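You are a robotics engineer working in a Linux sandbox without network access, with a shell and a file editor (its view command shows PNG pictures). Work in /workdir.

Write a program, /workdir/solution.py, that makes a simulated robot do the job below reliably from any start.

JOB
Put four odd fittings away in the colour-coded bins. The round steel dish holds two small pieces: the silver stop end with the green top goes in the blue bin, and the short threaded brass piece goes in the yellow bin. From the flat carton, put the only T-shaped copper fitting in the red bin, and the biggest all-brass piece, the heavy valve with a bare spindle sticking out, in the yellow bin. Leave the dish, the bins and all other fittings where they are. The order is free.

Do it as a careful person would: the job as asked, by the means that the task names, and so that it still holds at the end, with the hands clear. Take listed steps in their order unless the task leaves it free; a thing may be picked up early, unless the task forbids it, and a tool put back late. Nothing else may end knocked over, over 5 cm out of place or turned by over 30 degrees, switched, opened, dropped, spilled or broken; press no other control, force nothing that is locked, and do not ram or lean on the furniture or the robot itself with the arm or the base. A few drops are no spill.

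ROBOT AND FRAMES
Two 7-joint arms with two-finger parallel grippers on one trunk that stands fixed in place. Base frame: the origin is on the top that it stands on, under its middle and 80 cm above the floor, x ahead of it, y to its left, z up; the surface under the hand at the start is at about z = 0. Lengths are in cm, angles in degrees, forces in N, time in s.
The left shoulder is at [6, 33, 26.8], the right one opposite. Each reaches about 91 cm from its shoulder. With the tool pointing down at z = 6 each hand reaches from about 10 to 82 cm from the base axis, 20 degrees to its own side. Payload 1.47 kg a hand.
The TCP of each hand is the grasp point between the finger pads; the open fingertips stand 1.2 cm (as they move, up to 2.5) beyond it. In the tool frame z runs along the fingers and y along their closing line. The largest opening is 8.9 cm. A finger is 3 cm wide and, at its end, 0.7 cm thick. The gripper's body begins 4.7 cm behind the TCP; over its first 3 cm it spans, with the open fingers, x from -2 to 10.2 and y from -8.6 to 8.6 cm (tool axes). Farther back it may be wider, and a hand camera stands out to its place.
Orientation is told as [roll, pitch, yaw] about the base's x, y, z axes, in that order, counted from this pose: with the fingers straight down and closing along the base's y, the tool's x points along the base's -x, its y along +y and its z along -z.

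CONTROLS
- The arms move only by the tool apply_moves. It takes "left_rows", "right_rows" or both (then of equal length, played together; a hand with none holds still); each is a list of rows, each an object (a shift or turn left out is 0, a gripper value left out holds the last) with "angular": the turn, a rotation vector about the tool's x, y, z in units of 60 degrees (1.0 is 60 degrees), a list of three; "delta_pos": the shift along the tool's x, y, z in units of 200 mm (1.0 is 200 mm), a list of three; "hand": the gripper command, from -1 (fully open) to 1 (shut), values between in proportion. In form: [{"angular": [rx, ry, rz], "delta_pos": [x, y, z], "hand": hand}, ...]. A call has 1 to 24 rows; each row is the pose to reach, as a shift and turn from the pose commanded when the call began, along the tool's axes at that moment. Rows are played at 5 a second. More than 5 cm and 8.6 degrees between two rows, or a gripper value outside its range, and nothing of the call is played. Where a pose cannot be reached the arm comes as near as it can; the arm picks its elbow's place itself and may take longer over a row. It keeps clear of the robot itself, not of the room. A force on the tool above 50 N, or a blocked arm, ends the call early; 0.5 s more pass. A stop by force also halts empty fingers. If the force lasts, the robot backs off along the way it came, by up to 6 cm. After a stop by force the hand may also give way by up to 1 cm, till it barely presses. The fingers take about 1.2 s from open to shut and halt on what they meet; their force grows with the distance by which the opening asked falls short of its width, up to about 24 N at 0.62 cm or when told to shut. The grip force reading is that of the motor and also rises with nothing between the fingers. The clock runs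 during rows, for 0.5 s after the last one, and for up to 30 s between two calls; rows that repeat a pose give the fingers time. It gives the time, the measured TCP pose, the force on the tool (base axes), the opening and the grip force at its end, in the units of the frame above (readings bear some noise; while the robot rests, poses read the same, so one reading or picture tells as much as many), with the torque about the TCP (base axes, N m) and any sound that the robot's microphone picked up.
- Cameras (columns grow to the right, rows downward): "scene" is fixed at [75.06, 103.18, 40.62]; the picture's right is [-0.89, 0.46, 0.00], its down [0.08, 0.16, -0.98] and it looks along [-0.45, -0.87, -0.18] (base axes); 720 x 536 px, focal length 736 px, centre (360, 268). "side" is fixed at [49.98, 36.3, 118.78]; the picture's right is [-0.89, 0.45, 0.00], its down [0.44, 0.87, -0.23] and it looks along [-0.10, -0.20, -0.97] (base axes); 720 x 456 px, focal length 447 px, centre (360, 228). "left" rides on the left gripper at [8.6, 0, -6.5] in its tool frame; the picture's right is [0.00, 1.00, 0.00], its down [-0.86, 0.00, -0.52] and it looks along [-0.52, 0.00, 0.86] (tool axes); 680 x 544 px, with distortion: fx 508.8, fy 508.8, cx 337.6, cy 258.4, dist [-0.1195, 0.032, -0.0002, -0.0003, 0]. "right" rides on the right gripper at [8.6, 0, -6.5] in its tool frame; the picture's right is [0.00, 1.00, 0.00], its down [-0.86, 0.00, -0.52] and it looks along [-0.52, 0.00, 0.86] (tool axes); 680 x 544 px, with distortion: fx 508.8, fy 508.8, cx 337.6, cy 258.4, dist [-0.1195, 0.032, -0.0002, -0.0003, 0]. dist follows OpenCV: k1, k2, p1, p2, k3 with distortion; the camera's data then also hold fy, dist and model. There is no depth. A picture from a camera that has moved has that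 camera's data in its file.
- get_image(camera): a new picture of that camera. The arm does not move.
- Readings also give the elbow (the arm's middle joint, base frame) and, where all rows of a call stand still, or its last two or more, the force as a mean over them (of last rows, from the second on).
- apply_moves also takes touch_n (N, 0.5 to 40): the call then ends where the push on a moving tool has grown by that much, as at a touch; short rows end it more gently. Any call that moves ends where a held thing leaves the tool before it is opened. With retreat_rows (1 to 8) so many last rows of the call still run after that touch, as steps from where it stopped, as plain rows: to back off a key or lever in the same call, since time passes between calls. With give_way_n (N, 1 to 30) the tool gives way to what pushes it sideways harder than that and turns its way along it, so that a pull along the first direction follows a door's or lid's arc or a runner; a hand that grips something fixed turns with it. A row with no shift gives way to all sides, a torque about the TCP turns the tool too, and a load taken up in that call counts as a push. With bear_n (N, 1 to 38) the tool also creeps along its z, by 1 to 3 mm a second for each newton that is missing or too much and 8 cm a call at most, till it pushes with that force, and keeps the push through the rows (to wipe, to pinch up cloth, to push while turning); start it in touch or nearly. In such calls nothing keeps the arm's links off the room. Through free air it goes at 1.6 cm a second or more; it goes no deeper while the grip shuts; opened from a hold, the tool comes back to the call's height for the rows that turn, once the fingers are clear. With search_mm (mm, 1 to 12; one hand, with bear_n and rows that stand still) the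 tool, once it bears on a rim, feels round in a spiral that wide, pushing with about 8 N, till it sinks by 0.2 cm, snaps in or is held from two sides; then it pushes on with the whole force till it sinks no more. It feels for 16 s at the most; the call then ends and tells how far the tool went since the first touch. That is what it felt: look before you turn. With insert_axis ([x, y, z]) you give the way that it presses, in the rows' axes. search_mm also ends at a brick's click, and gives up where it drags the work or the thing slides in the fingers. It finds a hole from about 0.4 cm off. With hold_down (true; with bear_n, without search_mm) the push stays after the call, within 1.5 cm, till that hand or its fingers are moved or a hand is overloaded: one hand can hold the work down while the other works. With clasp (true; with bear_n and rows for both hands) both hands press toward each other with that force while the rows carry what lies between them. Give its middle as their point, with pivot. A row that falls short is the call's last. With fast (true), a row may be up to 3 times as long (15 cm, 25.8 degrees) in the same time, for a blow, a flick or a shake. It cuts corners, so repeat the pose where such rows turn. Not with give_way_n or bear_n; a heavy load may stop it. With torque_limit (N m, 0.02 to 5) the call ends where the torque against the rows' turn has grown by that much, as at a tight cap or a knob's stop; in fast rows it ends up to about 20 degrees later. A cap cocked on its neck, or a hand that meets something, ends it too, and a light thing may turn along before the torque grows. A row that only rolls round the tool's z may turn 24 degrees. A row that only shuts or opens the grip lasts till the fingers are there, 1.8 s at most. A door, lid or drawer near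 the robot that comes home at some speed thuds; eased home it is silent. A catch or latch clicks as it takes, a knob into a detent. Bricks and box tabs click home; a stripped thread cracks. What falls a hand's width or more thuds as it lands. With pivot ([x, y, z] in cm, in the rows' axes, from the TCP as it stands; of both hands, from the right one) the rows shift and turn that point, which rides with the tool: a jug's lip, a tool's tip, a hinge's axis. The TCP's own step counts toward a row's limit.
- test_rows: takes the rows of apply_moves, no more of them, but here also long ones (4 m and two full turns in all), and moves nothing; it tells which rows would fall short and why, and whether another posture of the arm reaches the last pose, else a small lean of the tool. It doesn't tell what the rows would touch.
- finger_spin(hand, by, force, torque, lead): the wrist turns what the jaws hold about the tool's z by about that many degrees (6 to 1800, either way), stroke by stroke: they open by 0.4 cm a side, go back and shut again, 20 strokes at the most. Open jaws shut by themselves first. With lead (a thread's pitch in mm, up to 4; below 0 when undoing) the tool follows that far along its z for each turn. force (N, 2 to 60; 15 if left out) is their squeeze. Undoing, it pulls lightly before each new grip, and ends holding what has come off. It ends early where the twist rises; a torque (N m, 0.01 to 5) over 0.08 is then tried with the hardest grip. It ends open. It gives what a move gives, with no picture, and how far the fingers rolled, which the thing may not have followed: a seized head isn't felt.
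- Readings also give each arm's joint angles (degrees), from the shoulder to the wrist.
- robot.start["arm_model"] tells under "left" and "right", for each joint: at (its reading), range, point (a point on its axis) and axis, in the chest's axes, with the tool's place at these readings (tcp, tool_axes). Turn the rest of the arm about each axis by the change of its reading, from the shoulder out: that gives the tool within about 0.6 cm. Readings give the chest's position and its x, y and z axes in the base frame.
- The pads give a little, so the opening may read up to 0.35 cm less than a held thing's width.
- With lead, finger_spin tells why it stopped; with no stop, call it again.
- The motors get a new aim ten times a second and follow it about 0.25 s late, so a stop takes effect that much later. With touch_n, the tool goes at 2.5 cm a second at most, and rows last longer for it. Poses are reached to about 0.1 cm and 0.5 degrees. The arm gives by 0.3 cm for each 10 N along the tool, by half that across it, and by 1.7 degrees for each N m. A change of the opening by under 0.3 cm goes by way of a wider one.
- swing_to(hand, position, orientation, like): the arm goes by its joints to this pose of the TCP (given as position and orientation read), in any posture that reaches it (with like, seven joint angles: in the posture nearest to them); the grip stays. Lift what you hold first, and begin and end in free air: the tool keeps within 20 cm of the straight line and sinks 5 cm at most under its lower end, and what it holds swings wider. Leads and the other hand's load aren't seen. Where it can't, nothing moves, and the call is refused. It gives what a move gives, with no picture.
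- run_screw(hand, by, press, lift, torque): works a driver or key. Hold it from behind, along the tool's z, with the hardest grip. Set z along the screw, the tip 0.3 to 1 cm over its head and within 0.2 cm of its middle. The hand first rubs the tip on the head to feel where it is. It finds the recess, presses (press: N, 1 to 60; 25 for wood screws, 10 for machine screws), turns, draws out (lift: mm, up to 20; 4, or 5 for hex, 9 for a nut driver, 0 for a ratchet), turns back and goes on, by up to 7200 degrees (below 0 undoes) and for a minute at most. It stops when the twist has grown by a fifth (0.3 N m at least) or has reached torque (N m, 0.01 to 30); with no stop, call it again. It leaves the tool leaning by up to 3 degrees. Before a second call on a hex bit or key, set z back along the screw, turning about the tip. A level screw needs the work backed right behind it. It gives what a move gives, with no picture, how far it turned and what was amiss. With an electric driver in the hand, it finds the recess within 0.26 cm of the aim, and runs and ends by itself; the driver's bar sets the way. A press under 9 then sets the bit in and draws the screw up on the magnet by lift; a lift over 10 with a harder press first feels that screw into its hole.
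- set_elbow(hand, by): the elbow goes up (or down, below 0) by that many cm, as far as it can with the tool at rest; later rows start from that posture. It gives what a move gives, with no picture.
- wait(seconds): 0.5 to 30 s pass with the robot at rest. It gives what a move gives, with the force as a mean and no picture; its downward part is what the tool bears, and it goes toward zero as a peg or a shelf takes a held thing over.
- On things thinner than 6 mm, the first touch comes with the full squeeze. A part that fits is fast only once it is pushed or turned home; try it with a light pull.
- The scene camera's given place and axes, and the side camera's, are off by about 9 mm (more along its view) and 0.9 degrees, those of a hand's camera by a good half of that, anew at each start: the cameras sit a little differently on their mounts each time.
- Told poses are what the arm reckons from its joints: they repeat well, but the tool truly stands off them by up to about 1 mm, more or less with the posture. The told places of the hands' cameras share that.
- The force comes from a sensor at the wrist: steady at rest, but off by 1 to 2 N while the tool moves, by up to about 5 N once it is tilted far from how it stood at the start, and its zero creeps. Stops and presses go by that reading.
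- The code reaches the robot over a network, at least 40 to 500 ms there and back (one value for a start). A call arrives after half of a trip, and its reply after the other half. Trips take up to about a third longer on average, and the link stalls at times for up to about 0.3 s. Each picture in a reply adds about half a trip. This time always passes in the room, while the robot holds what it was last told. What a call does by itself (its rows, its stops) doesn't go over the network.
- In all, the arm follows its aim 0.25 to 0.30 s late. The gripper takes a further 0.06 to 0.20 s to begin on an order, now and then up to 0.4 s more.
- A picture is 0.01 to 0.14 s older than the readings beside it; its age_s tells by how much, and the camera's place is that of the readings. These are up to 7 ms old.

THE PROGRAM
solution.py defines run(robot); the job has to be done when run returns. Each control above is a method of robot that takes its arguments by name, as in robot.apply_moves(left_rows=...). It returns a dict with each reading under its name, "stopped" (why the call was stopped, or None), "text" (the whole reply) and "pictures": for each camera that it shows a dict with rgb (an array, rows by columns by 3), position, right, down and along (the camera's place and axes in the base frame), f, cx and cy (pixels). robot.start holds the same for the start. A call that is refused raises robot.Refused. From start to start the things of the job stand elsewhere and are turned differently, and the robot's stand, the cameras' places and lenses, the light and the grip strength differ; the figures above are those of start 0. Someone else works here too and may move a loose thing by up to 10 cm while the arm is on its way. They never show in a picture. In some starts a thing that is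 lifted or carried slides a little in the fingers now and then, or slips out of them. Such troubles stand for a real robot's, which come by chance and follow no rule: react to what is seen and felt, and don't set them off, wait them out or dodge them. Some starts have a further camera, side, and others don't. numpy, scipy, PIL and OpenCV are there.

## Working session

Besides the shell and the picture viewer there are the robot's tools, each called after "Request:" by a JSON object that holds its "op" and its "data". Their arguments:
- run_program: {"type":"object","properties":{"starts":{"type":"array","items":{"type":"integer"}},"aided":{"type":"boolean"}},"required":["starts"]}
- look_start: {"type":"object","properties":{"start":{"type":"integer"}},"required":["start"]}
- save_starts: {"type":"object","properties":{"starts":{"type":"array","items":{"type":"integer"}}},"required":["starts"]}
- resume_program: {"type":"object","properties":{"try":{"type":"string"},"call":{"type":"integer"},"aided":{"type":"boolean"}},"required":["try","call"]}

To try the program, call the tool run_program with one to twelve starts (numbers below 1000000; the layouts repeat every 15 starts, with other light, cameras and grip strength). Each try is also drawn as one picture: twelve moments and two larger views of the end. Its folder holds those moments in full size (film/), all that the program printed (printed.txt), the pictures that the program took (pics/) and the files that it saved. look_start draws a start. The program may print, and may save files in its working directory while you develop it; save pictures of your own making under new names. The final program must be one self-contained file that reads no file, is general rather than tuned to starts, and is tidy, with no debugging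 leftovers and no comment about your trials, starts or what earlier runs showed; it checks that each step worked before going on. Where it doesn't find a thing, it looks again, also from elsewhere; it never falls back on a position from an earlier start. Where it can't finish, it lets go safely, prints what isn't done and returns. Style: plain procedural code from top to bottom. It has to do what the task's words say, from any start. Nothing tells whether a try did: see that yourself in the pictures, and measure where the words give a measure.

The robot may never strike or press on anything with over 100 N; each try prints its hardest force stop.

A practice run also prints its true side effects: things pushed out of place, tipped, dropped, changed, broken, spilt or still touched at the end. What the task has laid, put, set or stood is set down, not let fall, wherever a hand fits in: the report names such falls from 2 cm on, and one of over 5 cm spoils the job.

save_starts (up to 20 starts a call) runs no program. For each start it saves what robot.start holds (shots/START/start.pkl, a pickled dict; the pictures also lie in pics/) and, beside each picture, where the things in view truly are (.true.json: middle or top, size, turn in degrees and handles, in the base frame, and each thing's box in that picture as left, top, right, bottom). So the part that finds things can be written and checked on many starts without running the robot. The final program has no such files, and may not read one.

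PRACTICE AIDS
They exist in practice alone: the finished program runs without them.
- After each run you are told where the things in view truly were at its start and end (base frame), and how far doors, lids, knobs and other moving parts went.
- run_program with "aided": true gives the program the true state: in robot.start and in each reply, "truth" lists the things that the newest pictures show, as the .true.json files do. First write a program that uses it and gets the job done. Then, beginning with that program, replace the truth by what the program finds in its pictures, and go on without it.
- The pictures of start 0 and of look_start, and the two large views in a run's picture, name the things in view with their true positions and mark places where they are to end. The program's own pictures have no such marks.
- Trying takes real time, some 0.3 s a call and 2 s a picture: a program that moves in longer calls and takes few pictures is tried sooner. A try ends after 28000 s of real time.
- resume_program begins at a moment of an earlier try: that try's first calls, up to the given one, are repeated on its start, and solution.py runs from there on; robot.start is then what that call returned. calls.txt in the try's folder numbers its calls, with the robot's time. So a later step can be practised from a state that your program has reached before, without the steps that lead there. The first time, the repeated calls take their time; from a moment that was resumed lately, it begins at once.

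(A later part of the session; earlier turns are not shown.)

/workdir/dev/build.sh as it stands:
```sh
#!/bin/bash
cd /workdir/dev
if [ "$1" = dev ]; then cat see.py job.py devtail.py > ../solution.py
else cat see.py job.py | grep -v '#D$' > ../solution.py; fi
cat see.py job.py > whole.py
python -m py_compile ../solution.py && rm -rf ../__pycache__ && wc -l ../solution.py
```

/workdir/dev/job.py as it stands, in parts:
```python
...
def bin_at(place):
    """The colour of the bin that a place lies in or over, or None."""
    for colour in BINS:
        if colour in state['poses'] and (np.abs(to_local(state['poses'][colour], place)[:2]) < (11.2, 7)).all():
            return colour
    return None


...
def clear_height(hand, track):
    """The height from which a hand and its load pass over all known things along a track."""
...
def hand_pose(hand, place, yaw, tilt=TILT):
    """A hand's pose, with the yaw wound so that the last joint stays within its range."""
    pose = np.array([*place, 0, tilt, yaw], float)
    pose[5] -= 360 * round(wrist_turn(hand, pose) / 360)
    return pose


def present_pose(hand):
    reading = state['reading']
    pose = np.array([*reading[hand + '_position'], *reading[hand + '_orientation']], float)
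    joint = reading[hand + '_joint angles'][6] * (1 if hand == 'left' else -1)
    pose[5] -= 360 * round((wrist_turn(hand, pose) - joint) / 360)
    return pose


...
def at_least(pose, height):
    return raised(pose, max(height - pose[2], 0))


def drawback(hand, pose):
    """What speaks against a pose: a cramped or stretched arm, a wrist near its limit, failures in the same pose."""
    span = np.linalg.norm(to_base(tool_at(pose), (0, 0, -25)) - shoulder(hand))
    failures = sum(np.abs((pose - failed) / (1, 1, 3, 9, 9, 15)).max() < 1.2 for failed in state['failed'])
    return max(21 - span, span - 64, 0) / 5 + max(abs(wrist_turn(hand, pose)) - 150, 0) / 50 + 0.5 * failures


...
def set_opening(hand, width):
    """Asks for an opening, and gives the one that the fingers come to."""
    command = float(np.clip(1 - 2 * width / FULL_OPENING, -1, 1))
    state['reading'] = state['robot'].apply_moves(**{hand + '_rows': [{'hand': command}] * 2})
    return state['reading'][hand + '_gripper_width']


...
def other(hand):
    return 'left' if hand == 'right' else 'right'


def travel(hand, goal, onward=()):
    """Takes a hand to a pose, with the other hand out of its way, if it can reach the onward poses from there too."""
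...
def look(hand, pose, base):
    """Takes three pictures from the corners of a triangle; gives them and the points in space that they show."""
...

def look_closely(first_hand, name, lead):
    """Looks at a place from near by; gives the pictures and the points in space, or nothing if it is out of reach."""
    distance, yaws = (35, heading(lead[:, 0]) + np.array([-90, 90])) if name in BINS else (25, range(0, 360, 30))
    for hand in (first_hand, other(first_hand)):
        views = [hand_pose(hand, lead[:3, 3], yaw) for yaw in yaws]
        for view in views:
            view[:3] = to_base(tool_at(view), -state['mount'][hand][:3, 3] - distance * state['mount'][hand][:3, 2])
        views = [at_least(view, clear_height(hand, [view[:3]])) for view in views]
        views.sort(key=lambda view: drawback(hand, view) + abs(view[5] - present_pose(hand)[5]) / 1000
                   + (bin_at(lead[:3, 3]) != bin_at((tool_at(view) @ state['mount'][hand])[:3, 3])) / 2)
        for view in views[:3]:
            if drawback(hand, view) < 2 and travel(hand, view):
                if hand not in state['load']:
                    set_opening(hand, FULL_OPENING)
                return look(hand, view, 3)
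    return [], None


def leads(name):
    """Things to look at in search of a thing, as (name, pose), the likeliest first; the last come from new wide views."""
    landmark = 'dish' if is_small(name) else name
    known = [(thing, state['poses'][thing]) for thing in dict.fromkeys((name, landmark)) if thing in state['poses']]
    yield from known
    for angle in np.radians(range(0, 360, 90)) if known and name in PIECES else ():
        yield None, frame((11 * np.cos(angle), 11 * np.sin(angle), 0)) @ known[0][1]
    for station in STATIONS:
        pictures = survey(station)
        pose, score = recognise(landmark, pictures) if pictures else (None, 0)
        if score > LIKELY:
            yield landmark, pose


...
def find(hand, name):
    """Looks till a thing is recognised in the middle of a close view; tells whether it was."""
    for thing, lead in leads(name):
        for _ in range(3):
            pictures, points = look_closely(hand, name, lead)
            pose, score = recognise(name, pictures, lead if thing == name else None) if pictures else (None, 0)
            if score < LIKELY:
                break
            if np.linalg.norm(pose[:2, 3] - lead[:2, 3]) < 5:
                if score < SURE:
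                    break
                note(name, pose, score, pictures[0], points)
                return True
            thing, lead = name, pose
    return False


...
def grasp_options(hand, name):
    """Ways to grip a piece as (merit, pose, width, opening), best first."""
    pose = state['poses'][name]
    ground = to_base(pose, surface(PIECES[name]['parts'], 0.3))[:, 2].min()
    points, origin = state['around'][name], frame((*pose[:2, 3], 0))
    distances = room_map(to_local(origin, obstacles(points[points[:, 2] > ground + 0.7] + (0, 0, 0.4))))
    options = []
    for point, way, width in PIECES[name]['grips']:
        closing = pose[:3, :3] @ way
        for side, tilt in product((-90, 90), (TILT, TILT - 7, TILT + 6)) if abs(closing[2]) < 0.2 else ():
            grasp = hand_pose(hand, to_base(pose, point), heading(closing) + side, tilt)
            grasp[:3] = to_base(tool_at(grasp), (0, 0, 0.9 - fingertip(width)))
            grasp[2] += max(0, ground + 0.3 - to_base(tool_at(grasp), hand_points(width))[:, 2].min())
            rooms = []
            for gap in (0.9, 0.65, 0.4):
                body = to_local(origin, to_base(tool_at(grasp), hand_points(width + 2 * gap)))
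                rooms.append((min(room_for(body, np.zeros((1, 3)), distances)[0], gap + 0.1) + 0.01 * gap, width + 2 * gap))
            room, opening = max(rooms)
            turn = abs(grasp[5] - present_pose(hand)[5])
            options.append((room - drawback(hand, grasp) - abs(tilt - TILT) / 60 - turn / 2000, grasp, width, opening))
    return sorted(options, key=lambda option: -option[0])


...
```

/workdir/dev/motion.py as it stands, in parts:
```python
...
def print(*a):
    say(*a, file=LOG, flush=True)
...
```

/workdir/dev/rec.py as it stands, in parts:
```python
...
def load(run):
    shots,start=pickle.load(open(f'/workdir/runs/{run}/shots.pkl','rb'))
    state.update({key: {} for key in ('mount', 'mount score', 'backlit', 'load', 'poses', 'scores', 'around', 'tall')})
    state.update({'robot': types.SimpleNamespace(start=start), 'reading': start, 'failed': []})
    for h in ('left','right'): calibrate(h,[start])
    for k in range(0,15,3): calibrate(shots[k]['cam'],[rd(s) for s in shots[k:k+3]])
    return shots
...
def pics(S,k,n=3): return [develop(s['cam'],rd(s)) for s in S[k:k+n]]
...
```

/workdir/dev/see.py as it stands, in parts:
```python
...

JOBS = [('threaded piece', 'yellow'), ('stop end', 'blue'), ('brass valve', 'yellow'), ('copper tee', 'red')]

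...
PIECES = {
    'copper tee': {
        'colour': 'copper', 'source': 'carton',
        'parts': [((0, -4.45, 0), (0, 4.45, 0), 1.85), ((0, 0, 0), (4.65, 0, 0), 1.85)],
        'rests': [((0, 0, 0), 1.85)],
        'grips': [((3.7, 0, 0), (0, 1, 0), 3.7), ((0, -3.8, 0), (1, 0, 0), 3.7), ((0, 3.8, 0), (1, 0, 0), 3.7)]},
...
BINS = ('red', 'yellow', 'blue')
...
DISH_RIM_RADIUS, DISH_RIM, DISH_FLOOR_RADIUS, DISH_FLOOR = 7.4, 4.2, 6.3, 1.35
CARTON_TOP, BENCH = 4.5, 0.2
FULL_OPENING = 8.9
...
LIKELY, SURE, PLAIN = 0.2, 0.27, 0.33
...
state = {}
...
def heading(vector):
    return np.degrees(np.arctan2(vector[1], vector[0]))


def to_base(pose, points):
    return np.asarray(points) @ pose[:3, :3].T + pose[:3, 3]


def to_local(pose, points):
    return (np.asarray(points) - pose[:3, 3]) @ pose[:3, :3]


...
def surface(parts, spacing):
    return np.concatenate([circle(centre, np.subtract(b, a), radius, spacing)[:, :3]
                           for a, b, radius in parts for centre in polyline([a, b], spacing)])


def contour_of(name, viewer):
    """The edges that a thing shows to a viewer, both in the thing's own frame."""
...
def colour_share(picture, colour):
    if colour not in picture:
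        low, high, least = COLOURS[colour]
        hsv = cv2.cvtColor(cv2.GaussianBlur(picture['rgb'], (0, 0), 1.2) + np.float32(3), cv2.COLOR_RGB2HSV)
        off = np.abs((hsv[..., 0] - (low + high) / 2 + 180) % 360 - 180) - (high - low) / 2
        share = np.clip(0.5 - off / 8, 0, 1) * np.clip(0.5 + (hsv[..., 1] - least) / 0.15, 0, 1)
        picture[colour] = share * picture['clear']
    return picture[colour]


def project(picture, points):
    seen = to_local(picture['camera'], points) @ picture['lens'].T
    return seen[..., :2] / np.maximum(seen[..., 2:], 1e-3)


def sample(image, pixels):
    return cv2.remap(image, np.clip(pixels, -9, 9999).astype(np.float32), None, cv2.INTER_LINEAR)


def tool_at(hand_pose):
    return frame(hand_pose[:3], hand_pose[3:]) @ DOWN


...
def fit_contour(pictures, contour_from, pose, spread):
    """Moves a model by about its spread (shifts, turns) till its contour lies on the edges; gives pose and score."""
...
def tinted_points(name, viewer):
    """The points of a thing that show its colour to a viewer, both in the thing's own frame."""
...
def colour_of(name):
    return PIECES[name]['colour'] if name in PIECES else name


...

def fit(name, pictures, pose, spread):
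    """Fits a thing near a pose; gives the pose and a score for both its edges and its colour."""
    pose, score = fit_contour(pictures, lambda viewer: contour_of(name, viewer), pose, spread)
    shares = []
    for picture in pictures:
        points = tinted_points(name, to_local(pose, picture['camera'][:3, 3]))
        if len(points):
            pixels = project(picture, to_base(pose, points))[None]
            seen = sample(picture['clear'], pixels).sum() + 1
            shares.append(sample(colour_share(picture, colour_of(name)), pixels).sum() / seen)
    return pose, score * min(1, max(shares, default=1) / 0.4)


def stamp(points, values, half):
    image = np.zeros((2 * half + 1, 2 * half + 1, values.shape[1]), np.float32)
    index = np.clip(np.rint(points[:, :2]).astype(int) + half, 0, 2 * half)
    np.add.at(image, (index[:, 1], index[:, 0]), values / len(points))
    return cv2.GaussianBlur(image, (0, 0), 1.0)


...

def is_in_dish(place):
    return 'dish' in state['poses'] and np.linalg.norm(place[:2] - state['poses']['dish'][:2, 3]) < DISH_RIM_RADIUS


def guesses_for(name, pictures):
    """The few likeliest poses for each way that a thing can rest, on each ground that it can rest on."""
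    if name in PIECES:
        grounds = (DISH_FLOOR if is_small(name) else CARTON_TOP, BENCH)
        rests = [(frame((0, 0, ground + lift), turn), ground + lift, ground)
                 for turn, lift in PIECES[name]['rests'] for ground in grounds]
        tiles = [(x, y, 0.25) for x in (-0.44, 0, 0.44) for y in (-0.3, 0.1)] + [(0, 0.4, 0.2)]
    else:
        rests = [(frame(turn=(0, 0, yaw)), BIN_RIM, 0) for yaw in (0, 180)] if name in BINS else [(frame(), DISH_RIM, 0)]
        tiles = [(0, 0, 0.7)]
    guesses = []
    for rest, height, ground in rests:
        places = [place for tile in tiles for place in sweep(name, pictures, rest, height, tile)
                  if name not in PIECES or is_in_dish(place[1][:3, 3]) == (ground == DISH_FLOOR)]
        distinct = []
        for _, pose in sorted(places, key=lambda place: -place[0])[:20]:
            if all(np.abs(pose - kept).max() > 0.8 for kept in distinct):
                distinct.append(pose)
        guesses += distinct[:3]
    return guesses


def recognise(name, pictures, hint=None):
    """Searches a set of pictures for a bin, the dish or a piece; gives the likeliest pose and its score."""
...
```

View /workdir/dev/v.png

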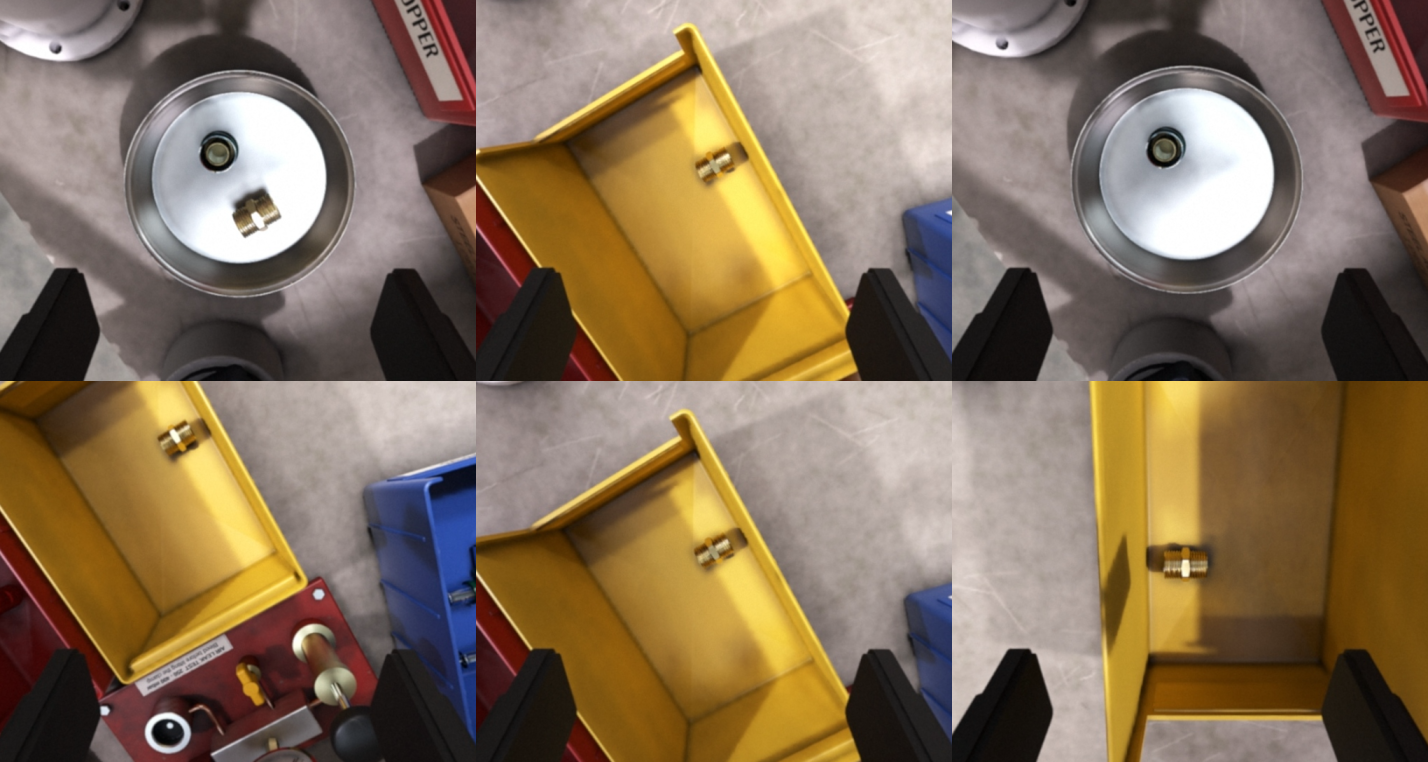

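```bash
cd /workdir/dev; python - <<'E'
s=open('see.py').read()
s=s.replace("""        picture[colour] = share * picture['clear']""","""        picture[colour] = share * np.clip((hsv[..., 2] - 30) / 30, 0, 1) * picture['clear']""")
old=s[s.index("def fit(name"):s.index("def stamp(")]
new='''def is_in_dish(place):
    return 'dish' in state['poses'] and np.linalg.norm(place[:2] - state['poses']['dish'][:2, 3]) < DISH_RIM_RADIUS


def underside(name, pose):
    return to_base(pose, surface(PIECES[name]['parts'], 0.3))[:, 2].min()


def fit(name, pictures, pose, spread):
    """Fits a thing near a pose; gives the pose and a score for both its edges and its colour."""
    pose, score = fit_contour(pictures, lambda viewer: contour_of(name, viewer), pose, spread)
    if name == 'dish':
        return pose, score
    if name in PIECES and underside(name, pose) < (DISH_FLOOR if is_in_dish(pose[:3, 3]) else BENCH) - 0.7:
        return pose, 0.0
    shares = []
    for picture in pictures:
        points = tinted_points(name, to_local(pose, picture['camera'][:3, 3]))
        if len(points):
            pixels = project(picture, to_base(pose, points))[None]
            seen = sample(picture['clear'], pixels).sum() + 1
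            shares.append(sample(colour_share(picture, colour_of(name)), pixels).sum() / seen)
    return pose, score * min(1, max(shares, default=0.28) / 0.4)


'''
s=s.replace(old,new)
s=s.replace('''def is_in_dish(place):
    return 'dish' in state['poses'] and np.linalg.norm(place[:2] - state['poses']['dish'][:2, 3]) < DISH_RIM_RADIUS


def guesses_for''','''def guesses_for''')
open('see.py','w').write(s)
s=open('job.py').read()
s=s.replace("""    ground = to_base(pose, surface(PIECES[name]['parts'], 0.3))[:, 2].min()
""","""    ground = underside(name, pose)
""")
old=s[s.index("def look_closely("):s.index("def leads(")]
new='''def close_views(hand, name, lead):
    """Poses that aim a hand's camera at a thing, best first; for a piece in a bin, from over the bin's middle line."""
    distance, yaws = (35, heading(lead[:, 0]) + np.array([-90, 90])) if name in BINS else (25, range(0, 360, 30))
    mount, colour, options = state['mount'][hand], bin_at(lead[:3, 3]) if name in PIECES else None, []
    for yaw in yaws:
        view = hand_pose(hand, lead[:3, 3], yaw)
        view[:3] = to_base(tool_at(view), -mount[:3, 3] - distance * mount[:3, 2])
        if colour:
            box = state['poses'][colour]
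            x, y, _ = to_local(box, to_base(tool_at(view), mount[:3, 3]))
            view[:3] += box[:3, :3] @ (min(7 - x, 0), -y, 0)
        view = at_least(view, clear_height(hand, [view[:3]]))
        if drawback(hand, view) < 2:
            options.append((drawback(hand, view) + abs(view[5] - present_pose(hand)[5]) / 1000, view))
    return [view for _, view in sorted(options, key=lambda option: option[0])]


def look_closely(first_hand, name, lead):
    """Looks at a place from near by; gives the pictures and the points in space, or nothing if it is out of reach."""
    for hand in (first_hand, other(first_hand)):
        for view in close_views(hand, name, lead)[:3]:
            if travel(hand, view):
                if hand not in state['load']:
                    set_opening(hand, FULL_OPENING)
                return look(hand, view, 3)
    return [], None


'''
s=s.replace(old,new)
s=s.replace("""                if score < SURE:
                    break
""","""                if score < SURE and (name, bin_at(pose[:3, 3])) not in JOBS:
                    break
""")
open('job.py','w').write(s)
E
./build.sh dev; cat > t_v.py <<'E'
from rec import *
cv2.setNumThreads(1)
def show(name,P,hint=None):
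    t=time.time(); pose,sc=recognise(name,P,hint)
    riv=sorted([(round(float(f[1]),2),np.round(f[0][:3,3],1).tolist()) for f in state['fits'] if pose is not None and np.linalg.norm(f[0][:3,3]-pose[:3,3])>0.8])[::-1][:2]
    print(name,'%.2f'%sc,None if pose is None else (np.round(pose[:3,3],2),np.round(Rotation.from_matrix(pose[:3,:3]).as_euler('xyz',degrees=True))),riv,'%.0fs'%(time.time()-t),flush=True)
NAMES=dict(n='threaded piece',s='stop end',v='brass valve',t='copper tee',r='red',y='yellow',b='blue',d='dish')
S=load(sys.argv[1])
for a in sys.argv[2:]:
    print(sys.argv[1][4:],a[1:],end=' '); show(NAMES[a[0]],pics(S,int(a[1:])))
E
python t_v.py 012_start33 n15 s15 n24 s24 s48 s53 n42 n21 v80 v86 v0 t0 > a.txt & python t_v.py 012_start31 n15 s15 s27 n27 v0 t0 y12 b3 r6 > b.txt; python t_v.py 011_start30 n15 s77 n77 n105 >> b.txt; wait; cat a.txt b.txt
```

```text
1067 ../solution.py
start33 15 threaded piece 0.37 (array([ 9.51, 11.52,  2.11]), array([91., -0., 90.])) [(0.26, [9.7, 16.9, 2.3]), (0.12, [6.4, 8.0, 2.6])] 9s
start33 15 stop end 0.45 (array([ 9.54, 16.88,  3.03]), array([  0.,   0., -30.])) [(0.09, [9.7, 12.2, 3.1]), (0.09, [9.2, 11.9, 2.9])] 11s
start33 24 threaded piece 0.25 (array([ 9.66, 16.92,  2.34]), array([  1.,   2., -30.])) [(0.06, [9.7, 17.5, 3.0]), (0.02, [5.8, 8.8, 3.5])] 13s
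start33 24 stop end 0.43 (array([ 9.54, 16.89,  3.06]), array([ -0.,   0., -30.])) [(0.08, [8.8, 16.2, 2.6]), (0.07, [24.7, 13.8, 1.7])] 12s
start33 48 stop end 0.44 (array([ 9.53, 16.89,  3.02]), array([  0.,   0., -30.])) [(0.08, [8.8, 16.2, 2.6]), (0.07, [24.6, 13.8, 1.7])] 10s
start33 53 stop end 0.46 (array([ 9.55, 16.89,  3.17]), array([ -1.,  -0., -30.])) [(0.07, [9.7, 18.4, 2.5]), (0.06, [9.6, 22.9, 1.9])] 14s
start33 42 threaded piece 0.34 (array([32.19, 38.41,  1.1 ]), array([90.,  0.,  0.])) [(0.24, [32.6, 39.7, 1.2]), (0.14, [32.5, 39.2, 1.6])] 10s
start33 21 threaded piece 0.20 (array([32.24, 39.78,  1.41]), array([89., -0.,  2.])) [(0.17, [32.2, 41.3, 1.0]), (0.17, [32.2, 41.3, 1.0])] 12s
start33 80 brass valve 0.29 (array([51.23, -4.56,  7.06]), array([-6., 16., 96.])) [(0.1, [50.3, -4.2, 2.7]), (0.09, [52.0, -6.2, 7.0])] 30s
start33 86 brass valve 0.13 (array([35.37, 28.25,  2.63]), array([-175.,   17., -179.])) [(0.09, [25.7, 38.7, 2.9]), (0.07, [45.1, 28.6, 7.0])] 38s
start33 0 brass valve 0.30 (array([51.25, -4.56,  7.11]), array([-6., 16., 95.])) [(0.14, [51.7, -4.4, 2.7]), (0.1, [73.7, -22.5, 7.0])] 18s
start33 0 copper tee 0.37 (array([ 59.63, -15.96,   6.33]), array([-2.,  1., 85.])) [(0.21, [60.6, -16.6, 2.4]), (0.19, [57.9, -20.4, 6.1])] 9s
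start31 15 threaded piece 0.41 (array([ 9.44, 11.46,  2.41]), array([92.,  0., 90.])) [(0.2, [9.4, 16.8, 3.3]), (0.16, [6.4, 7.8, 2.5])] 11s
start31 15 stop end 0.50 (array([ 9.45, 16.73,  3.11]), array([ -0.,   0., -30.])) [(0.13, [9.8, 12.2, 2.6]), (0.11, [9.1, 11.7, 3.0])] 13s
start31 27 stop end 0.52 (array([ 9.45, 16.75,  2.99]), array([ -0.,   0., -30.])) [(0.08, [10.1, 16.7, 2.2]), (0.07, [-7.4, 21.0, 1.4])] 12s
start31 27 threaded piece 0.33 (array([ 9.3 , 16.8 ,  2.84]), array([  1.,  -2., -30.])) [(0.17, [5.8, 8.1, 2.6]), (0.12, [-7.3, 14.8, 1.2])] 10s
start31 0 brass valve 0.29 (array([51.36, -4.56,  7.25]), array([-7., 16., 95.])) [(0.14, [51.9, -4.3, 2.6]), (0.11, [76.7, -24.0, 2.8])] 30s
start31 0 copper tee 0.38 (array([ 59.8 , -15.93,   6.24]), array([-2.,  1., 85.])) [(0.2, [61.1, -16.5, 2.4]), (0.16, [56.0, -12.7, 6.2])] 15s
start31 12 yellow 0.45 (array([34.99, 34.36, -0.  ]), array([ 0., -0., -0.])) [(0.28, [38.0, 38.7, -0.0]), (0.25, [37.5, 34.3, 0.0])] 4s
start31 3 blue 0.42 (array([51.2 , 59.37,  0.  ]), array([  -0.,    0., -179.])) [(0.22, [55.3, 59.5, 0.0]), (0.19, [47.6, 59.3, 0.0])] 3s
start31 6 red 0.51 (array([35.04, 17.96, -0.  ]), array([-0., -0.,  0.])) [(0.29, [38.5, 18.0, 0.0]), (0.29, [38.5, 18.0, 0.0])] 7s
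start30 15 threaded piece 0.44 (array([ 9.46, 11.43,  2.26]), array([92., -0., 90.])) [(0.18, [12.7, 7.8, 2.2]), (0.18, [10.5, 7.2, 2.3])] 14s
start30 77 stop end 0.48 (array([ 9.52, 16.78,  3.33]), array([ -1.,   0., -30.])) [(0.23, [4.1, 8.9, 1.4]), (0.19, [11.1, 7.2, 2.4])] 12s
start30 77 threaded piece 0.20 (array([13.2 ,  7.95,  1.93]), array([ 90.,   0., -60.])) [(0.16, [6.0, 8.3, 2.5]), (0.15, [6.2, 8.2, 2.6])] 17s
start30 105 threaded piece 0.36 (array([31.71, 38.72,  1.39]), array([ 89.,   0., 180.])) [(0.23, [31.8, 40.6, 1.2]), (0.19, [31.9, 37.8, 1.6])] 12s
```

```bash
cd /workdir/dev; python - <<'E'
s=open('see.py').read()
s=s.replace("""share * np.clip((hsv[..., 2] - 30) / 30, 0, 1) * picture['clear']""","""share * picture['clear']""")
s=s.replace("""JOBS = [('threaded piece', 'yellow'), ('stop end', 'blue'), ""","""JOBS = [('stop end', 'blue'), ('threaded piece', 'yellow'), """)
open('see.py','w').write(s)
E
./build.sh dev
```

```text
1067 ../solution.py
```

Request:
{"op": "run_program", "data": {"starts": [35,36,37,38,39,40], "aided": true}}

```text
start 35: the program ran to its end; ended at 777 s after 384 calls; force stops 0; side effects: none; picture: runs/013_start35/film.png
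truly, at the start (base frame, cm): press stop end middle [9.5, 16.8, 3.1], turned -90.0 degrees; parts bin middle [45.5, 53.8, 6.3], turned 81.0 degrees; brass nipple middle [9.5, 11.5, 2.5], turned -90.0 degrees; parts bin middle [35.0, 34.5, 6.3], turned -90.0 degrees; copper tee middle [59.6, -14.6, 6.3], turned 84.0 degrees; parts bin middle [35.0, 18.0, 6.3], turned -90.0 degrees; gate valve middle [51.1, -3.0, 6.5], turned 96.0 degrees; test clamp middle [56.0, 23.0, 22.5], slid to 0.01 (shut 0.0, open 4.3); large press adaptor middle [44.5, -4.8, 6.3], turned 4.0 degrees; green-collared reducing tee middle [37.2, -3.4, 5.7], turned 99.0 degrees; medium compression nut middle [44.7, -7.2, 6.3], turned 4.0 degrees; large compression nut middle [48.7, -4.9, 6.7], turned 96.0 degrees; union nut middle [53.7, -4.3, 7.2], turned to -2.5 degrees (shut 0.0, open 360.0); green-collared press tee middle [29.8, -9.0, 5.7], turned 94.0 degrees; valve spindle middle [50.6, 1.2, 5.4], turned to 0.0 degrees (shut 0.0, open 1440.0); press elbow middle [43.6, -15.5, 5.8], turned 170.0 degrees
truly, at the end (base frame, cm): press stop end middle [51.1, 56.9, 2.1], turned -70.0 degrees; parts bin middle [45.5, 53.8, 6.3], turned 81.0 degrees; brass nipple middle [30.9, 38.6, 1.5], turned 0.0 degrees; parts bin middle [35.0, 34.5, 6.3], turned -90.0 degrees; copper tee middle [34.4, 19.1, 2.2], turned 0.0 degrees; parts bin middle [35.0, 18.0, 6.3], turned -90.0 degrees; gate valve middle [33.3, 32.3, 2.4], turned 89.0 degrees; press tee middle [37.5, -31.2, 5.9], turned 106.0 degrees; narrow-branch press tee middle [38.5, -25.0, 5.7], turned 80.0 degrees; press tee middle [28.5, -30.9, 5.9], turned 89.0 degrees; long press adaptor middle [34.9, -40.3, 5.7], turned 3.0 degrees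; press adaptor middle [37.3, -40.4, 5.7], turned 6.0 degrees; press adaptor middle [32.5, -40.4, 5.7], turned -2.0 degrees; pump plunger middle [55.5, 40.0, 15.7], slid to -0.0 (shut 0.0, open 4.0); press adaptor middle [40.1, -40.7, 5.7], turned 7.0 degrees; small compression nut middle [35.0, -42.9, 5.9], turned 3.0 degrees
truly, parts that move: test clamp slides from 0 (shut) to 43 (open) mm: 0.1 at the start, 0.1 to 0.1 on the way, 0.1 at the end; union nut turns from 0 (shut) to 360 (open) degrees: -2.5 at the start, -13.1 to -2.5 on the way, -13.1 at the end; valve spindle turns from 0 (shut) to 1440 (open) degrees: 0 at the start, 0 to 0 on the way, 0 at the end; pump plunger slides from 0 (shut) to 40 (open) mm: -0 at the start, -0 to -0 on the way, -0 at the end; gauge needle turns from 0 (shut) to 275 (open) degrees: -0 at the start, -0 to -0 on the way, -0 at the end; bleed tap turns from 0 (shut) to 90 (open) degrees: 0 at the start, 0 to 0 on the way, 0 at the end; side nut turns from 0 (shut) to 360 (open) degrees: -0 at the start, -0 to -0 on the way, -0 at the end
The stop end does not show where it was; looking again.
The blue bin does not show where it was; looking again.
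Not done: the stop end is not in the blue bin.
The threaded piece is in the yellow bin.
The brass valve is in the yellow bin.
The copper tee is in the red bin.

start 36: the program ran to its end; ended at 472 s after 221 calls; force stops 0; side effects: none; picture: runs/013_start36/film.png
truly, at the start (base frame, cm): press stop end middle [9.5, 16.8, 3.1], turned -90.0 degrees; parts bin middle [38.6, 53.9, 6.3], turned 92.0 degrees; brass nipple middle [9.5, 11.5, 2.5], turned -90.0 degrees; parts bin middle [35.0, 34.5, 6.3], turned -90.0 degrees; copper tee middle [59.6, -14.6, 6.3], turned 84.0 degrees; parts bin middle [35.0, 18.0, 6.3], turned -90.0 degrees; gate valve middle [51.1, -3.0, 6.5], turned 96.0 degrees; test clamp middle [56.0, 23.0, 22.5], slid to 0.01 (shut 0.0, open 4.3); pump plunger middle [55.5, 40.0, 15.7], slid to -0.0 (shut 0.0, open 4.0); large press adaptor middle [44.5, -4.8, 6.3], turned 4.0 degrees; green-collared reducing tee middle [37.2, -3.4, 5.7], turned 99.0 degrees; medium compression nut middle [44.7, -7.2, 6.3], turned 4.0 degrees; large compression nut middle [48.7, -4.9, 6.7], turned 96.0 degrees; union nut middle [53.7, -4.2, 7.2], turned to -2.5 degrees (shut 0.0, open 360.0); valve spindle middle [50.6, 1.2, 5.4], turned to 0.0 degrees (shut 0.0, open 1440.0); green-collared press tee middle [29.8, -9.0, 5.7], turned 94.0 degrees
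truly, at the end (base frame, cm): press stop end middle [43.5, 57.8, 2.1], turned -58.0 degrees; parts bin middle [38.6, 53.9, 6.3], turned 92.0 degrees; brass nipple middle [31.1, 30.2, 1.5], turned 0.0 degrees; parts bin middle [35.0, 34.5, 6.3], turned -90.0 degrees; copper tee middle [36.1, 20.3, 2.2], turned 90.0 degrees; parts bin middle [35.0, 18.0, 6.3], turned -90.0 degrees; gate valve middle [38.2, 32.7, 2.4], turned 90.0 degrees; press tee middle [37.5, -31.2, 5.9], turned 106.0 degrees; narrow-branch press tee middle [38.5, -25.0, 5.7], turned 80.0 degrees; press tee middle [28.5, -30.9, 5.9], turned 89.0 degrees; long press adaptor middle [34.9, -40.3, 5.7], turned 3.0 degrees; press adaptor middle [37.3, -40.4, 5.7], turned 6.0 degrees; press adaptor middle [32.5, -40.4, 5.7], turned -2.0 degrees; pump plunger middle [55.5, 40.0, 15.7], slid to -0.0 (shut 0.0, open 4.0); press adaptor middle [40.1, -40.7, 5.7], turned 7.0 degrees; small compression nut middle [35.1, -42.8, 5.9], turned 3.0 degrees
truly, parts that move: test clamp slides from 0 (shut) to 43 (open) mm: 0.1 at the start, 0.1 to 0.1 on the way, 0.1 at the end; pump plunger slides from 0 (shut) to 40 (open) mm: -0 at the start, -0 to -0 on the way, -0 at the end; union nut turns from 0 (shut) to 360 (open) degrees: -2.5 at the start, -3.8 to -2.5 on the way, -3.6 at the end; valve spindle turns from 0 (shut) to 1440 (open) degrees: 0 at the start, 0 to 0 on the way, 0 at the end; gauge needle turns from 0 (shut) to 275 (open) degrees: -0 at the start, -0 to -0 on the way, -0 at the end; bleed tap turns from 0 (shut) to 90 (open) degrees: 0 at the start, 0 to 0 on the way, 0 at the end; side nut turns from 0 (shut) to 360 (open) degrees: -0 at the start, -0 to -0 on the way, -0 at the end
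The blue bin does not show where it was; looking again.
The stop end is in the blue bin.
The threaded piece is in the yellow bin.
The brass valve is in the yellow bin.
The copper tee is in the red bin.

start 37: the program ran to its end; ended at 525 s after 218 calls; force stops 0; side effects: none; picture: runs/013_start37/film.png
truly, at the start (base frame, cm): press stop end middle [9.5, 16.8, 3.1], turned -90.0 degrees; parts bin middle [44.2, 54.7, 6.3], turned -95.0 degrees; brass nipple middle [9.5, 11.5, 2.5], turned -90.0 degrees; parts bin middle [35.0, 34.5, 6.3], turned -90.0 degrees; copper tee middle [59.6, -14.6, 6.3], turned 84.0 degrees; parts bin middle [35.0, 18.0, 6.3], turned -90.0 degrees; gate valve middle [51.1, -3.0, 6.5], turned 96.0 degrees; pump plunger middle [55.5, 40.0, 15.7], slid to -0.0 (shut 0.0, open 4.0); green-collared reducing tee middle [37.2, -3.4, 5.7], turned 99.0 degrees; test clamp middle [56.0, 23.0, 22.5], slid to 0.01 (shut 0.0, open 4.3); green-collared press tee middle [29.8, -9.0, 5.7], turned 94.0 degrees; large press adaptor middle [44.5, -4.8, 6.3], turned 4.0 degrees; medium compression nut middle [44.7, -7.2, 6.3], turned 4.0 degrees; large compression nut middle [48.7, -4.9, 6.7], turned 96.0 degrees; valve spindle middle [50.6, 1.2, 5.4], turned to 0.0 degrees (shut 0.0, open 1440.0); short copper coupler middle [36.5, 15.5, 2.3], turned -90.0 degrees
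truly, at the end (base frame, cm): press stop end middle [38.9, 51.2, 2.1], turned 41.0 degrees; parts bin middle [44.2, 54.7, 6.3], turned -95.0 degrees; brass nipple middle [31.7, 38.9, 1.5], turned -5.0 degrees; parts bin middle [35.0, 34.5, 6.3], turned -90.0 degrees; copper tee middle [33.0, 18.8, 2.2], turned 12.0 degrees; parts bin middle [35.0, 18.0, 6.3], turned -90.0 degrees; gate valve middle [32.4, 32.5, 2.4], turned 82.0 degrees; press tee middle [37.5, -31.2, 5.9], turned 106.0 degrees; narrow-branch press tee middle [38.5, -25.0, 5.7], turned 80.0 degrees; press tee middle [28.5, -30.9, 5.9], turned 89.0 degrees; long press adaptor middle [34.9, -40.3, 5.7], turned 3.0 degrees; press adaptor middle [37.3, -40.4, 5.7], turned 6.0 degrees; press adaptor middle [32.5, -40.4, 5.7], turned -2.0 degrees; pump plunger middle [55.5, 40.0, 15.7], slid to -0.0 (shut 0.0, open 4.0); press adaptor middle [40.1, -40.7, 5.7], turned 7.0 degrees; small compression nut middle [35.0, -42.9, 5.9], turned 3.0 degrees
truly, parts that move: pump plunger slides from 0 (shut) to 40 (open) mm: -0 at the start, -0 to -0 on the way, -0 at the end; test clamp slides from 0 (shut) to 43 (open) mm: 0.1 at the start, 0.1 to 0.1 on the way, 0.1 at the end; valve spindle turns from 0 (shut) to 1440 (open) degrees: 0 at the start, 0 to 0 on the way, 0 at the end; union nut turns from 0 (shut) to 360 (open) degrees: -2.5 at the start, -14.2 to 9.6 on the way, -14.2 at the end; gauge needle turns from 0 (shut) to 275 (open) degrees: -0 at the start, -0 to -0 on the way, -0 at the end; bleed tap turns from 0 (shut) to 90 (open) degrees: 0 at the start, 0 to 0 on the way, 0 at the end; side nut turns from 0 (shut) to 360 (open) degrees: -0 at the start, -0 to -0 on the way, -0 at the end
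The stop end is in the blue bin.
The threaded piece is in the yellow bin.
The brass valve is in the yellow bin.
The copper tee is in the red bin.

start 38: the program ran to its end; ended at 466 s after 225 calls; force stops 0; side effects: none; picture: runs/013_start38/film.png
truly, at the start (base frame, cm): press stop end middle [9.5, 16.8, 3.1], turned -90.0 degrees; parts bin middle [17.9, 52.1, 6.3], turned 91.0 degrees; brass nipple middle [9.5, 11.5, 2.5], turned -90.0 degrees; parts bin middle [35.0, 34.5, 6.3], turned -90.0 degrees; copper tee middle [59.6, -14.6, 6.3], turned 84.0 degrees; parts bin middle [35.0, 18.0, 6.3], turned -90.0 degrees; gate valve middle [51.1, -3.0, 6.5], turned 96.0 degrees; test clamp middle [56.0, 23.0, 22.5], slid to 0.01 (shut 0.0, open 4.3); pump plunger middle [55.5, 40.0, 15.7], slid to -0.0 (shut 0.0, open 4.0); green-collared reducing tee middle [37.2, -3.4, 5.7], turned 99.0 degrees; green-collared press tee middle [29.8, -9.0, 5.7], turned 94.0 degrees; large press adaptor middle [44.5, -4.8, 6.3], turned 4.0 degrees; medium compression nut middle [44.7, -7.2, 6.3], turned 4.0 degrees; large compression nut middle [48.7, -4.9, 6.7], turned 96.0 degrees; valve spindle middle [50.6, 1.2, 5.4], turned to 0.0 degrees (shut 0.0, open 1440.0); short copper coupler middle [36.5, 15.5, 2.3], turned -90.0 degrees
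truly, at the end (base frame, cm): press stop end middle [22.9, 56.2, 2.1], turned -75.0 degrees; parts bin middle [17.9, 52.1, 6.3], turned 91.0 degrees; brass nipple middle [36.6, 38.5, 1.5], turned 0.0 degrees; parts bin middle [35.0, 34.5, 6.3], turned -90.0 degrees; copper tee middle [33.3, 19.1, 2.2], turned 0.0 degrees; parts bin middle [35.0, 18.0, 6.3], turned -90.0 degrees; gate valve middle [32.4, 32.3, 2.4], turned 88.0 degrees; press tee middle [37.5, -31.2, 5.9], turned 106.0 degrees; narrow-branch press tee middle [38.5, -25.0, 5.7], turned 80.0 degrees; press tee middle [28.5, -30.9, 5.9], turned 89.0 degrees; long press adaptor middle [34.9, -40.3, 5.7], turned 3.0 degrees; press adaptor middle [37.3, -40.4, 5.7], turned 6.0 degrees; press adaptor middle [32.5, -40.4, 5.7], turned -2.0 degrees; pump plunger middle [55.5, 40.0, 15.7], slid to -0.0 (shut 0.0, open 4.0); press adaptor middle [40.1, -40.7, 5.7], turned 7.0 degrees; small compression nut middle [35.0, -42.9, 5.9], turned 3.0 degrees
truly, parts that move: test clamp slides from 0 (shut) to 43 (open) mm: 0.1 at the start, 0.1 to 0.1 on the way, 0.1 at the end; pump plunger slides from 0 (shut) to 40 (open) mm: -0 at the start, -0 to -0 on the way, -0 at the end; valve spindle turns from 0 (shut) to 1440 (open) degrees: 0 at the start, 0 to 0 on the way, 0 at the end; union nut turns from 0 (shut) to 360 (open) degrees: -2.5 at the start, -13.2 to -2.5 on the way, -13.2 at the end; gauge needle turns from 0 (shut) to 275 (open) degrees: -0 at the start, -0 to -0 on the way, -0 at the end; bleed tap turns from 0 (shut) to 90 (open) degrees: 0 at the start, 0 to 0 on the way, 0 at the end; side nut turns from 0 (shut) to 360 (open) degrees: -0 at the start, -0 to -0 on the way, -0 at the end
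The stop end is in the blue bin.
The yellow bin does not show where it was; looking again.
The threaded piece is in the yellow bin.
The brass valve is in the yellow bin.
The copper tee is in the red bin.

start 39: the program ran to its end; ended at 504 s after 222 calls; force stops 0; side effects: none; picture: runs/013_start39/film.png
truly, at the start (base frame, cm): press stop end middle [4.5, 16.8, 3.1], turned -90.0 degrees; parts bin middle [37.3, 56.3, 6.3], turned 79.0 degrees; brass nipple middle [4.5, 11.5, 2.5], turned -90.0 degrees; parts bin middle [30.0, 34.5, 6.3], turned -90.0 degrees; copper tee middle [54.6, -14.6, 6.3], turned 84.0 degrees; parts bin middle [30.0, 18.0, 6.3], turned -90.0 degrees; gate valve middle [46.1, -3.0, 6.5], turned 96.0 degrees; test clamp middle [51.0, 23.0, 22.5], slid to 0.01 (shut 0.0, open 4.3); large compression nut middle [43.7, -4.9, 6.7], turned 96.0 degrees; large press adaptor middle [39.5, -4.8, 6.3], turned 4.0 degrees; union nut middle [48.7, -4.2, 7.2], turned to -2.5 degrees (shut 0.0, open 360.0); medium compression nut middle [39.7, -7.2, 6.3], turned 4.0 degrees; valve spindle middle [45.6, 1.2, 5.4], turned to 0.0 degrees (shut 0.0, open 1440.0); pump plunger middle [50.5, 40.0, 15.7], slid to -0.0 (shut 0.0, open 4.0); green-collared reducing tee middle [32.2, -3.4, 5.7], turned 99.0 degrees; side nut middle [49.9, 0.3, 6.0], turned to -0.0 degrees (shut 0.0, open 360.0)
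truly, at the end (base frame, cm): press stop end middle [42.9, 59.3, 2.1], turned -55.0 degrees; parts bin middle [37.3, 56.3, 6.3], turned 79.0 degrees; brass nipple middle [27.0, 30.3, 1.5], turned 0.0 degrees; parts bin middle [30.0, 34.5, 6.3], turned -90.0 degrees; copper tee middle [26.6, 17.7, 2.2], turned -12.0 degrees; parts bin middle [30.0, 18.0, 6.3], turned -90.0 degrees; gate valve middle [29.8, 36.7, 2.4], turned -93.0 degrees; pump plunger middle [50.5, 40.0, 15.7], slid to -0.0 (shut 0.0, open 4.0); press tee middle [32.5, -31.2, 5.9], turned 106.0 degrees; press tee middle [42.6, -31.1, 5.9], turned 96.0 degrees; press elbow middle [44.0, -36.1, 6.3], turned -120.0 degrees; narrow-branch press tee middle [33.5, -25.0, 5.7], turned 80.0 degrees; press adaptor middle [35.1, -40.7, 5.7], turned 7.0 degrees; press adaptor middle [37.9, -40.6, 5.7], turned 6.0 degrees; press adaptor middle [40.3, -40.0, 5.7], turned 20.0 degrees; press adaptor middle [32.3, -40.4, 5.7], turned 6.0 degrees
truly, parts that move: test clamp slides from 0 (shut) to 43 (open) mm: 0.1 at the start, 0.1 to 0.1 on the way, 0.1 at the end; union nut turns from 0 (shut) to 360 (open) degrees: -2.5 at the start, -13.2 to -2.5 on the way, -13.2 at the end; valve spindle turns from 0 (shut) to 1440 (open) degrees: 0 at the start, 0 to 0 on the way, 0 at the end; pump plunger slides from 0 (shut) to 40 (open) mm: -0 at the start, -0 to -0 on the way, -0 at the end; side nut turns from 0 (shut) to 360 (open) degrees: -0 at the start, -0 to -0 on the way, -0 at the end; gauge needle turns from 0 (shut) to 275 (open) degrees: -0 at the start, -0 to -0 on the way, -0 at the end; bleed tap turns from 0 (shut) to 90 (open) degrees: 0 at the start, 0 to 0 on the way, 0 at the end
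The stop end is in the blue bin.
The threaded piece is in the yellow bin.
The brass valve is in the yellow bin.
The copper tee is in the red bin.

start 40: the program ran to its end; ended at 506 s after 224 calls; force stops 0; side effects: none; picture: runs/013_start40/film.png
truly, at the start (base frame, cm): press stop end middle [9.5, 16.8, 3.1], turned -90.0 degrees; parts bin middle [38.4, 57.2, 6.3], turned 93.0 degrees; brass nipple middle [9.5, 11.5, 2.5], turned -90.0 degrees; parts bin middle [35.0, 34.5, 6.3], turned -90.0 degrees; copper tee middle [59.6, -14.6, 6.3], turned 84.0 degrees; parts bin middle [35.0, 18.0, 6.3], turned -90.0 degrees; gate valve middle [51.1, -3.0, 6.5], turned 96.0 degrees; test clamp middle [56.0, 23.0, 22.5], slid to 0.01 (shut 0.0, open 4.3); large compression nut middle [48.7, -4.9, 6.7], turned 96.0 degrees; union nut middle [53.7, -4.3, 7.2], turned to -2.5 degrees (shut 0.0, open 360.0); large press adaptor middle [44.5, -4.8, 6.3], turned 4.0 degrees; valve spindle middle [50.6, 1.2, 5.4], turned to 0.0 degrees (shut 0.0, open 1440.0); medium compression nut middle [44.7, -7.2, 6.3], turned 4.0 degrees; side nut middle [54.9, 0.3, 6.0], turned to -0.0 degrees (shut 0.0, open 360.0); pump plunger middle [55.5, 40.0, 15.7], slid to -0.0 (shut 0.0, open 4.0); compression elbow middle [56.8, 0.2, 5.7], turned -158.0 degrees
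truly, at the end (base frame, cm): press stop end middle [43.3, 61.2, 2.1], turned -72.0 degrees; parts bin middle [38.4, 57.2, 6.3], turned 93.0 degrees; brass nipple middle [31.9, 38.5, 1.5], turned 0.0 degrees; parts bin middle [35.0, 34.5, 6.3], turned -90.0 degrees; copper tee middle [35.1, 20.6, 2.2], turned 90.0 degrees; parts bin middle [35.0, 18.0, 6.3], turned -90.0 degrees; gate valve middle [32.3, 32.5, 2.7], turned 90.0 degrees; press tee middle [37.5, -31.2, 5.9], turned 106.0 degrees; narrow-branch press tee middle [38.5, -25.0, 5.7], turned 80.0 degrees; press tee middle [28.5, -30.9, 5.9], turned 89.0 degrees; long press adaptor middle [34.9, -40.3, 5.7], turned 3.0 degrees; press adaptor middle [37.3, -40.4, 5.7], turned 6.0 degrees; pump plunger middle [55.5, 40.0, 15.7], slid to -0.0 (shut 0.0, open 4.0); press adaptor middle [32.5, -40.4, 5.7], turned -2.0 degrees; press adaptor middle [40.1, -40.7, 5.7], turned 7.0 degrees; small compression nut middle [35.0, -42.9, 5.9], turned 3.0 degrees
truly, parts that move: test clamp slides from 0 (shut) to 43 (open) mm: 0.1 at the start, 0.1 to 0.1 on the way, 0.1 at the end; union nut turns from 0 (shut) to 360 (open) degrees: -2.5 at the start, -9.1 to 4.3 on the way, -0.4 at the end; valve spindle turns from 0 (shut) to 1440 (open) degrees: 0 at the start, 0 to 0 on the way, 0 at the end; side nut turns from 0 (shut) to 360 (open) degrees: -0 at the start, -0 to -0 on the way, -0 at the end; pump plunger slides from 0 (shut) to 40 (open) mm: -0 at the start, -0 to -0 on the way, -0 at the end; gauge needle turns from 0 (shut) to 275 (open) degrees: -0 at the start, -0 to -0 on the way, -0 at the end; bleed tap turns from 0 (shut) to 90 (open) degrees: 0 at the start, 0 to 0 on the way, 0 at the end
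The blue bin does not show where it was; looking again.
The stop end is in the blue bin.
The threaded piece is in the yellow bin.
The brass valve is in the yellow bin.
The copper tee is in the red bin.
```

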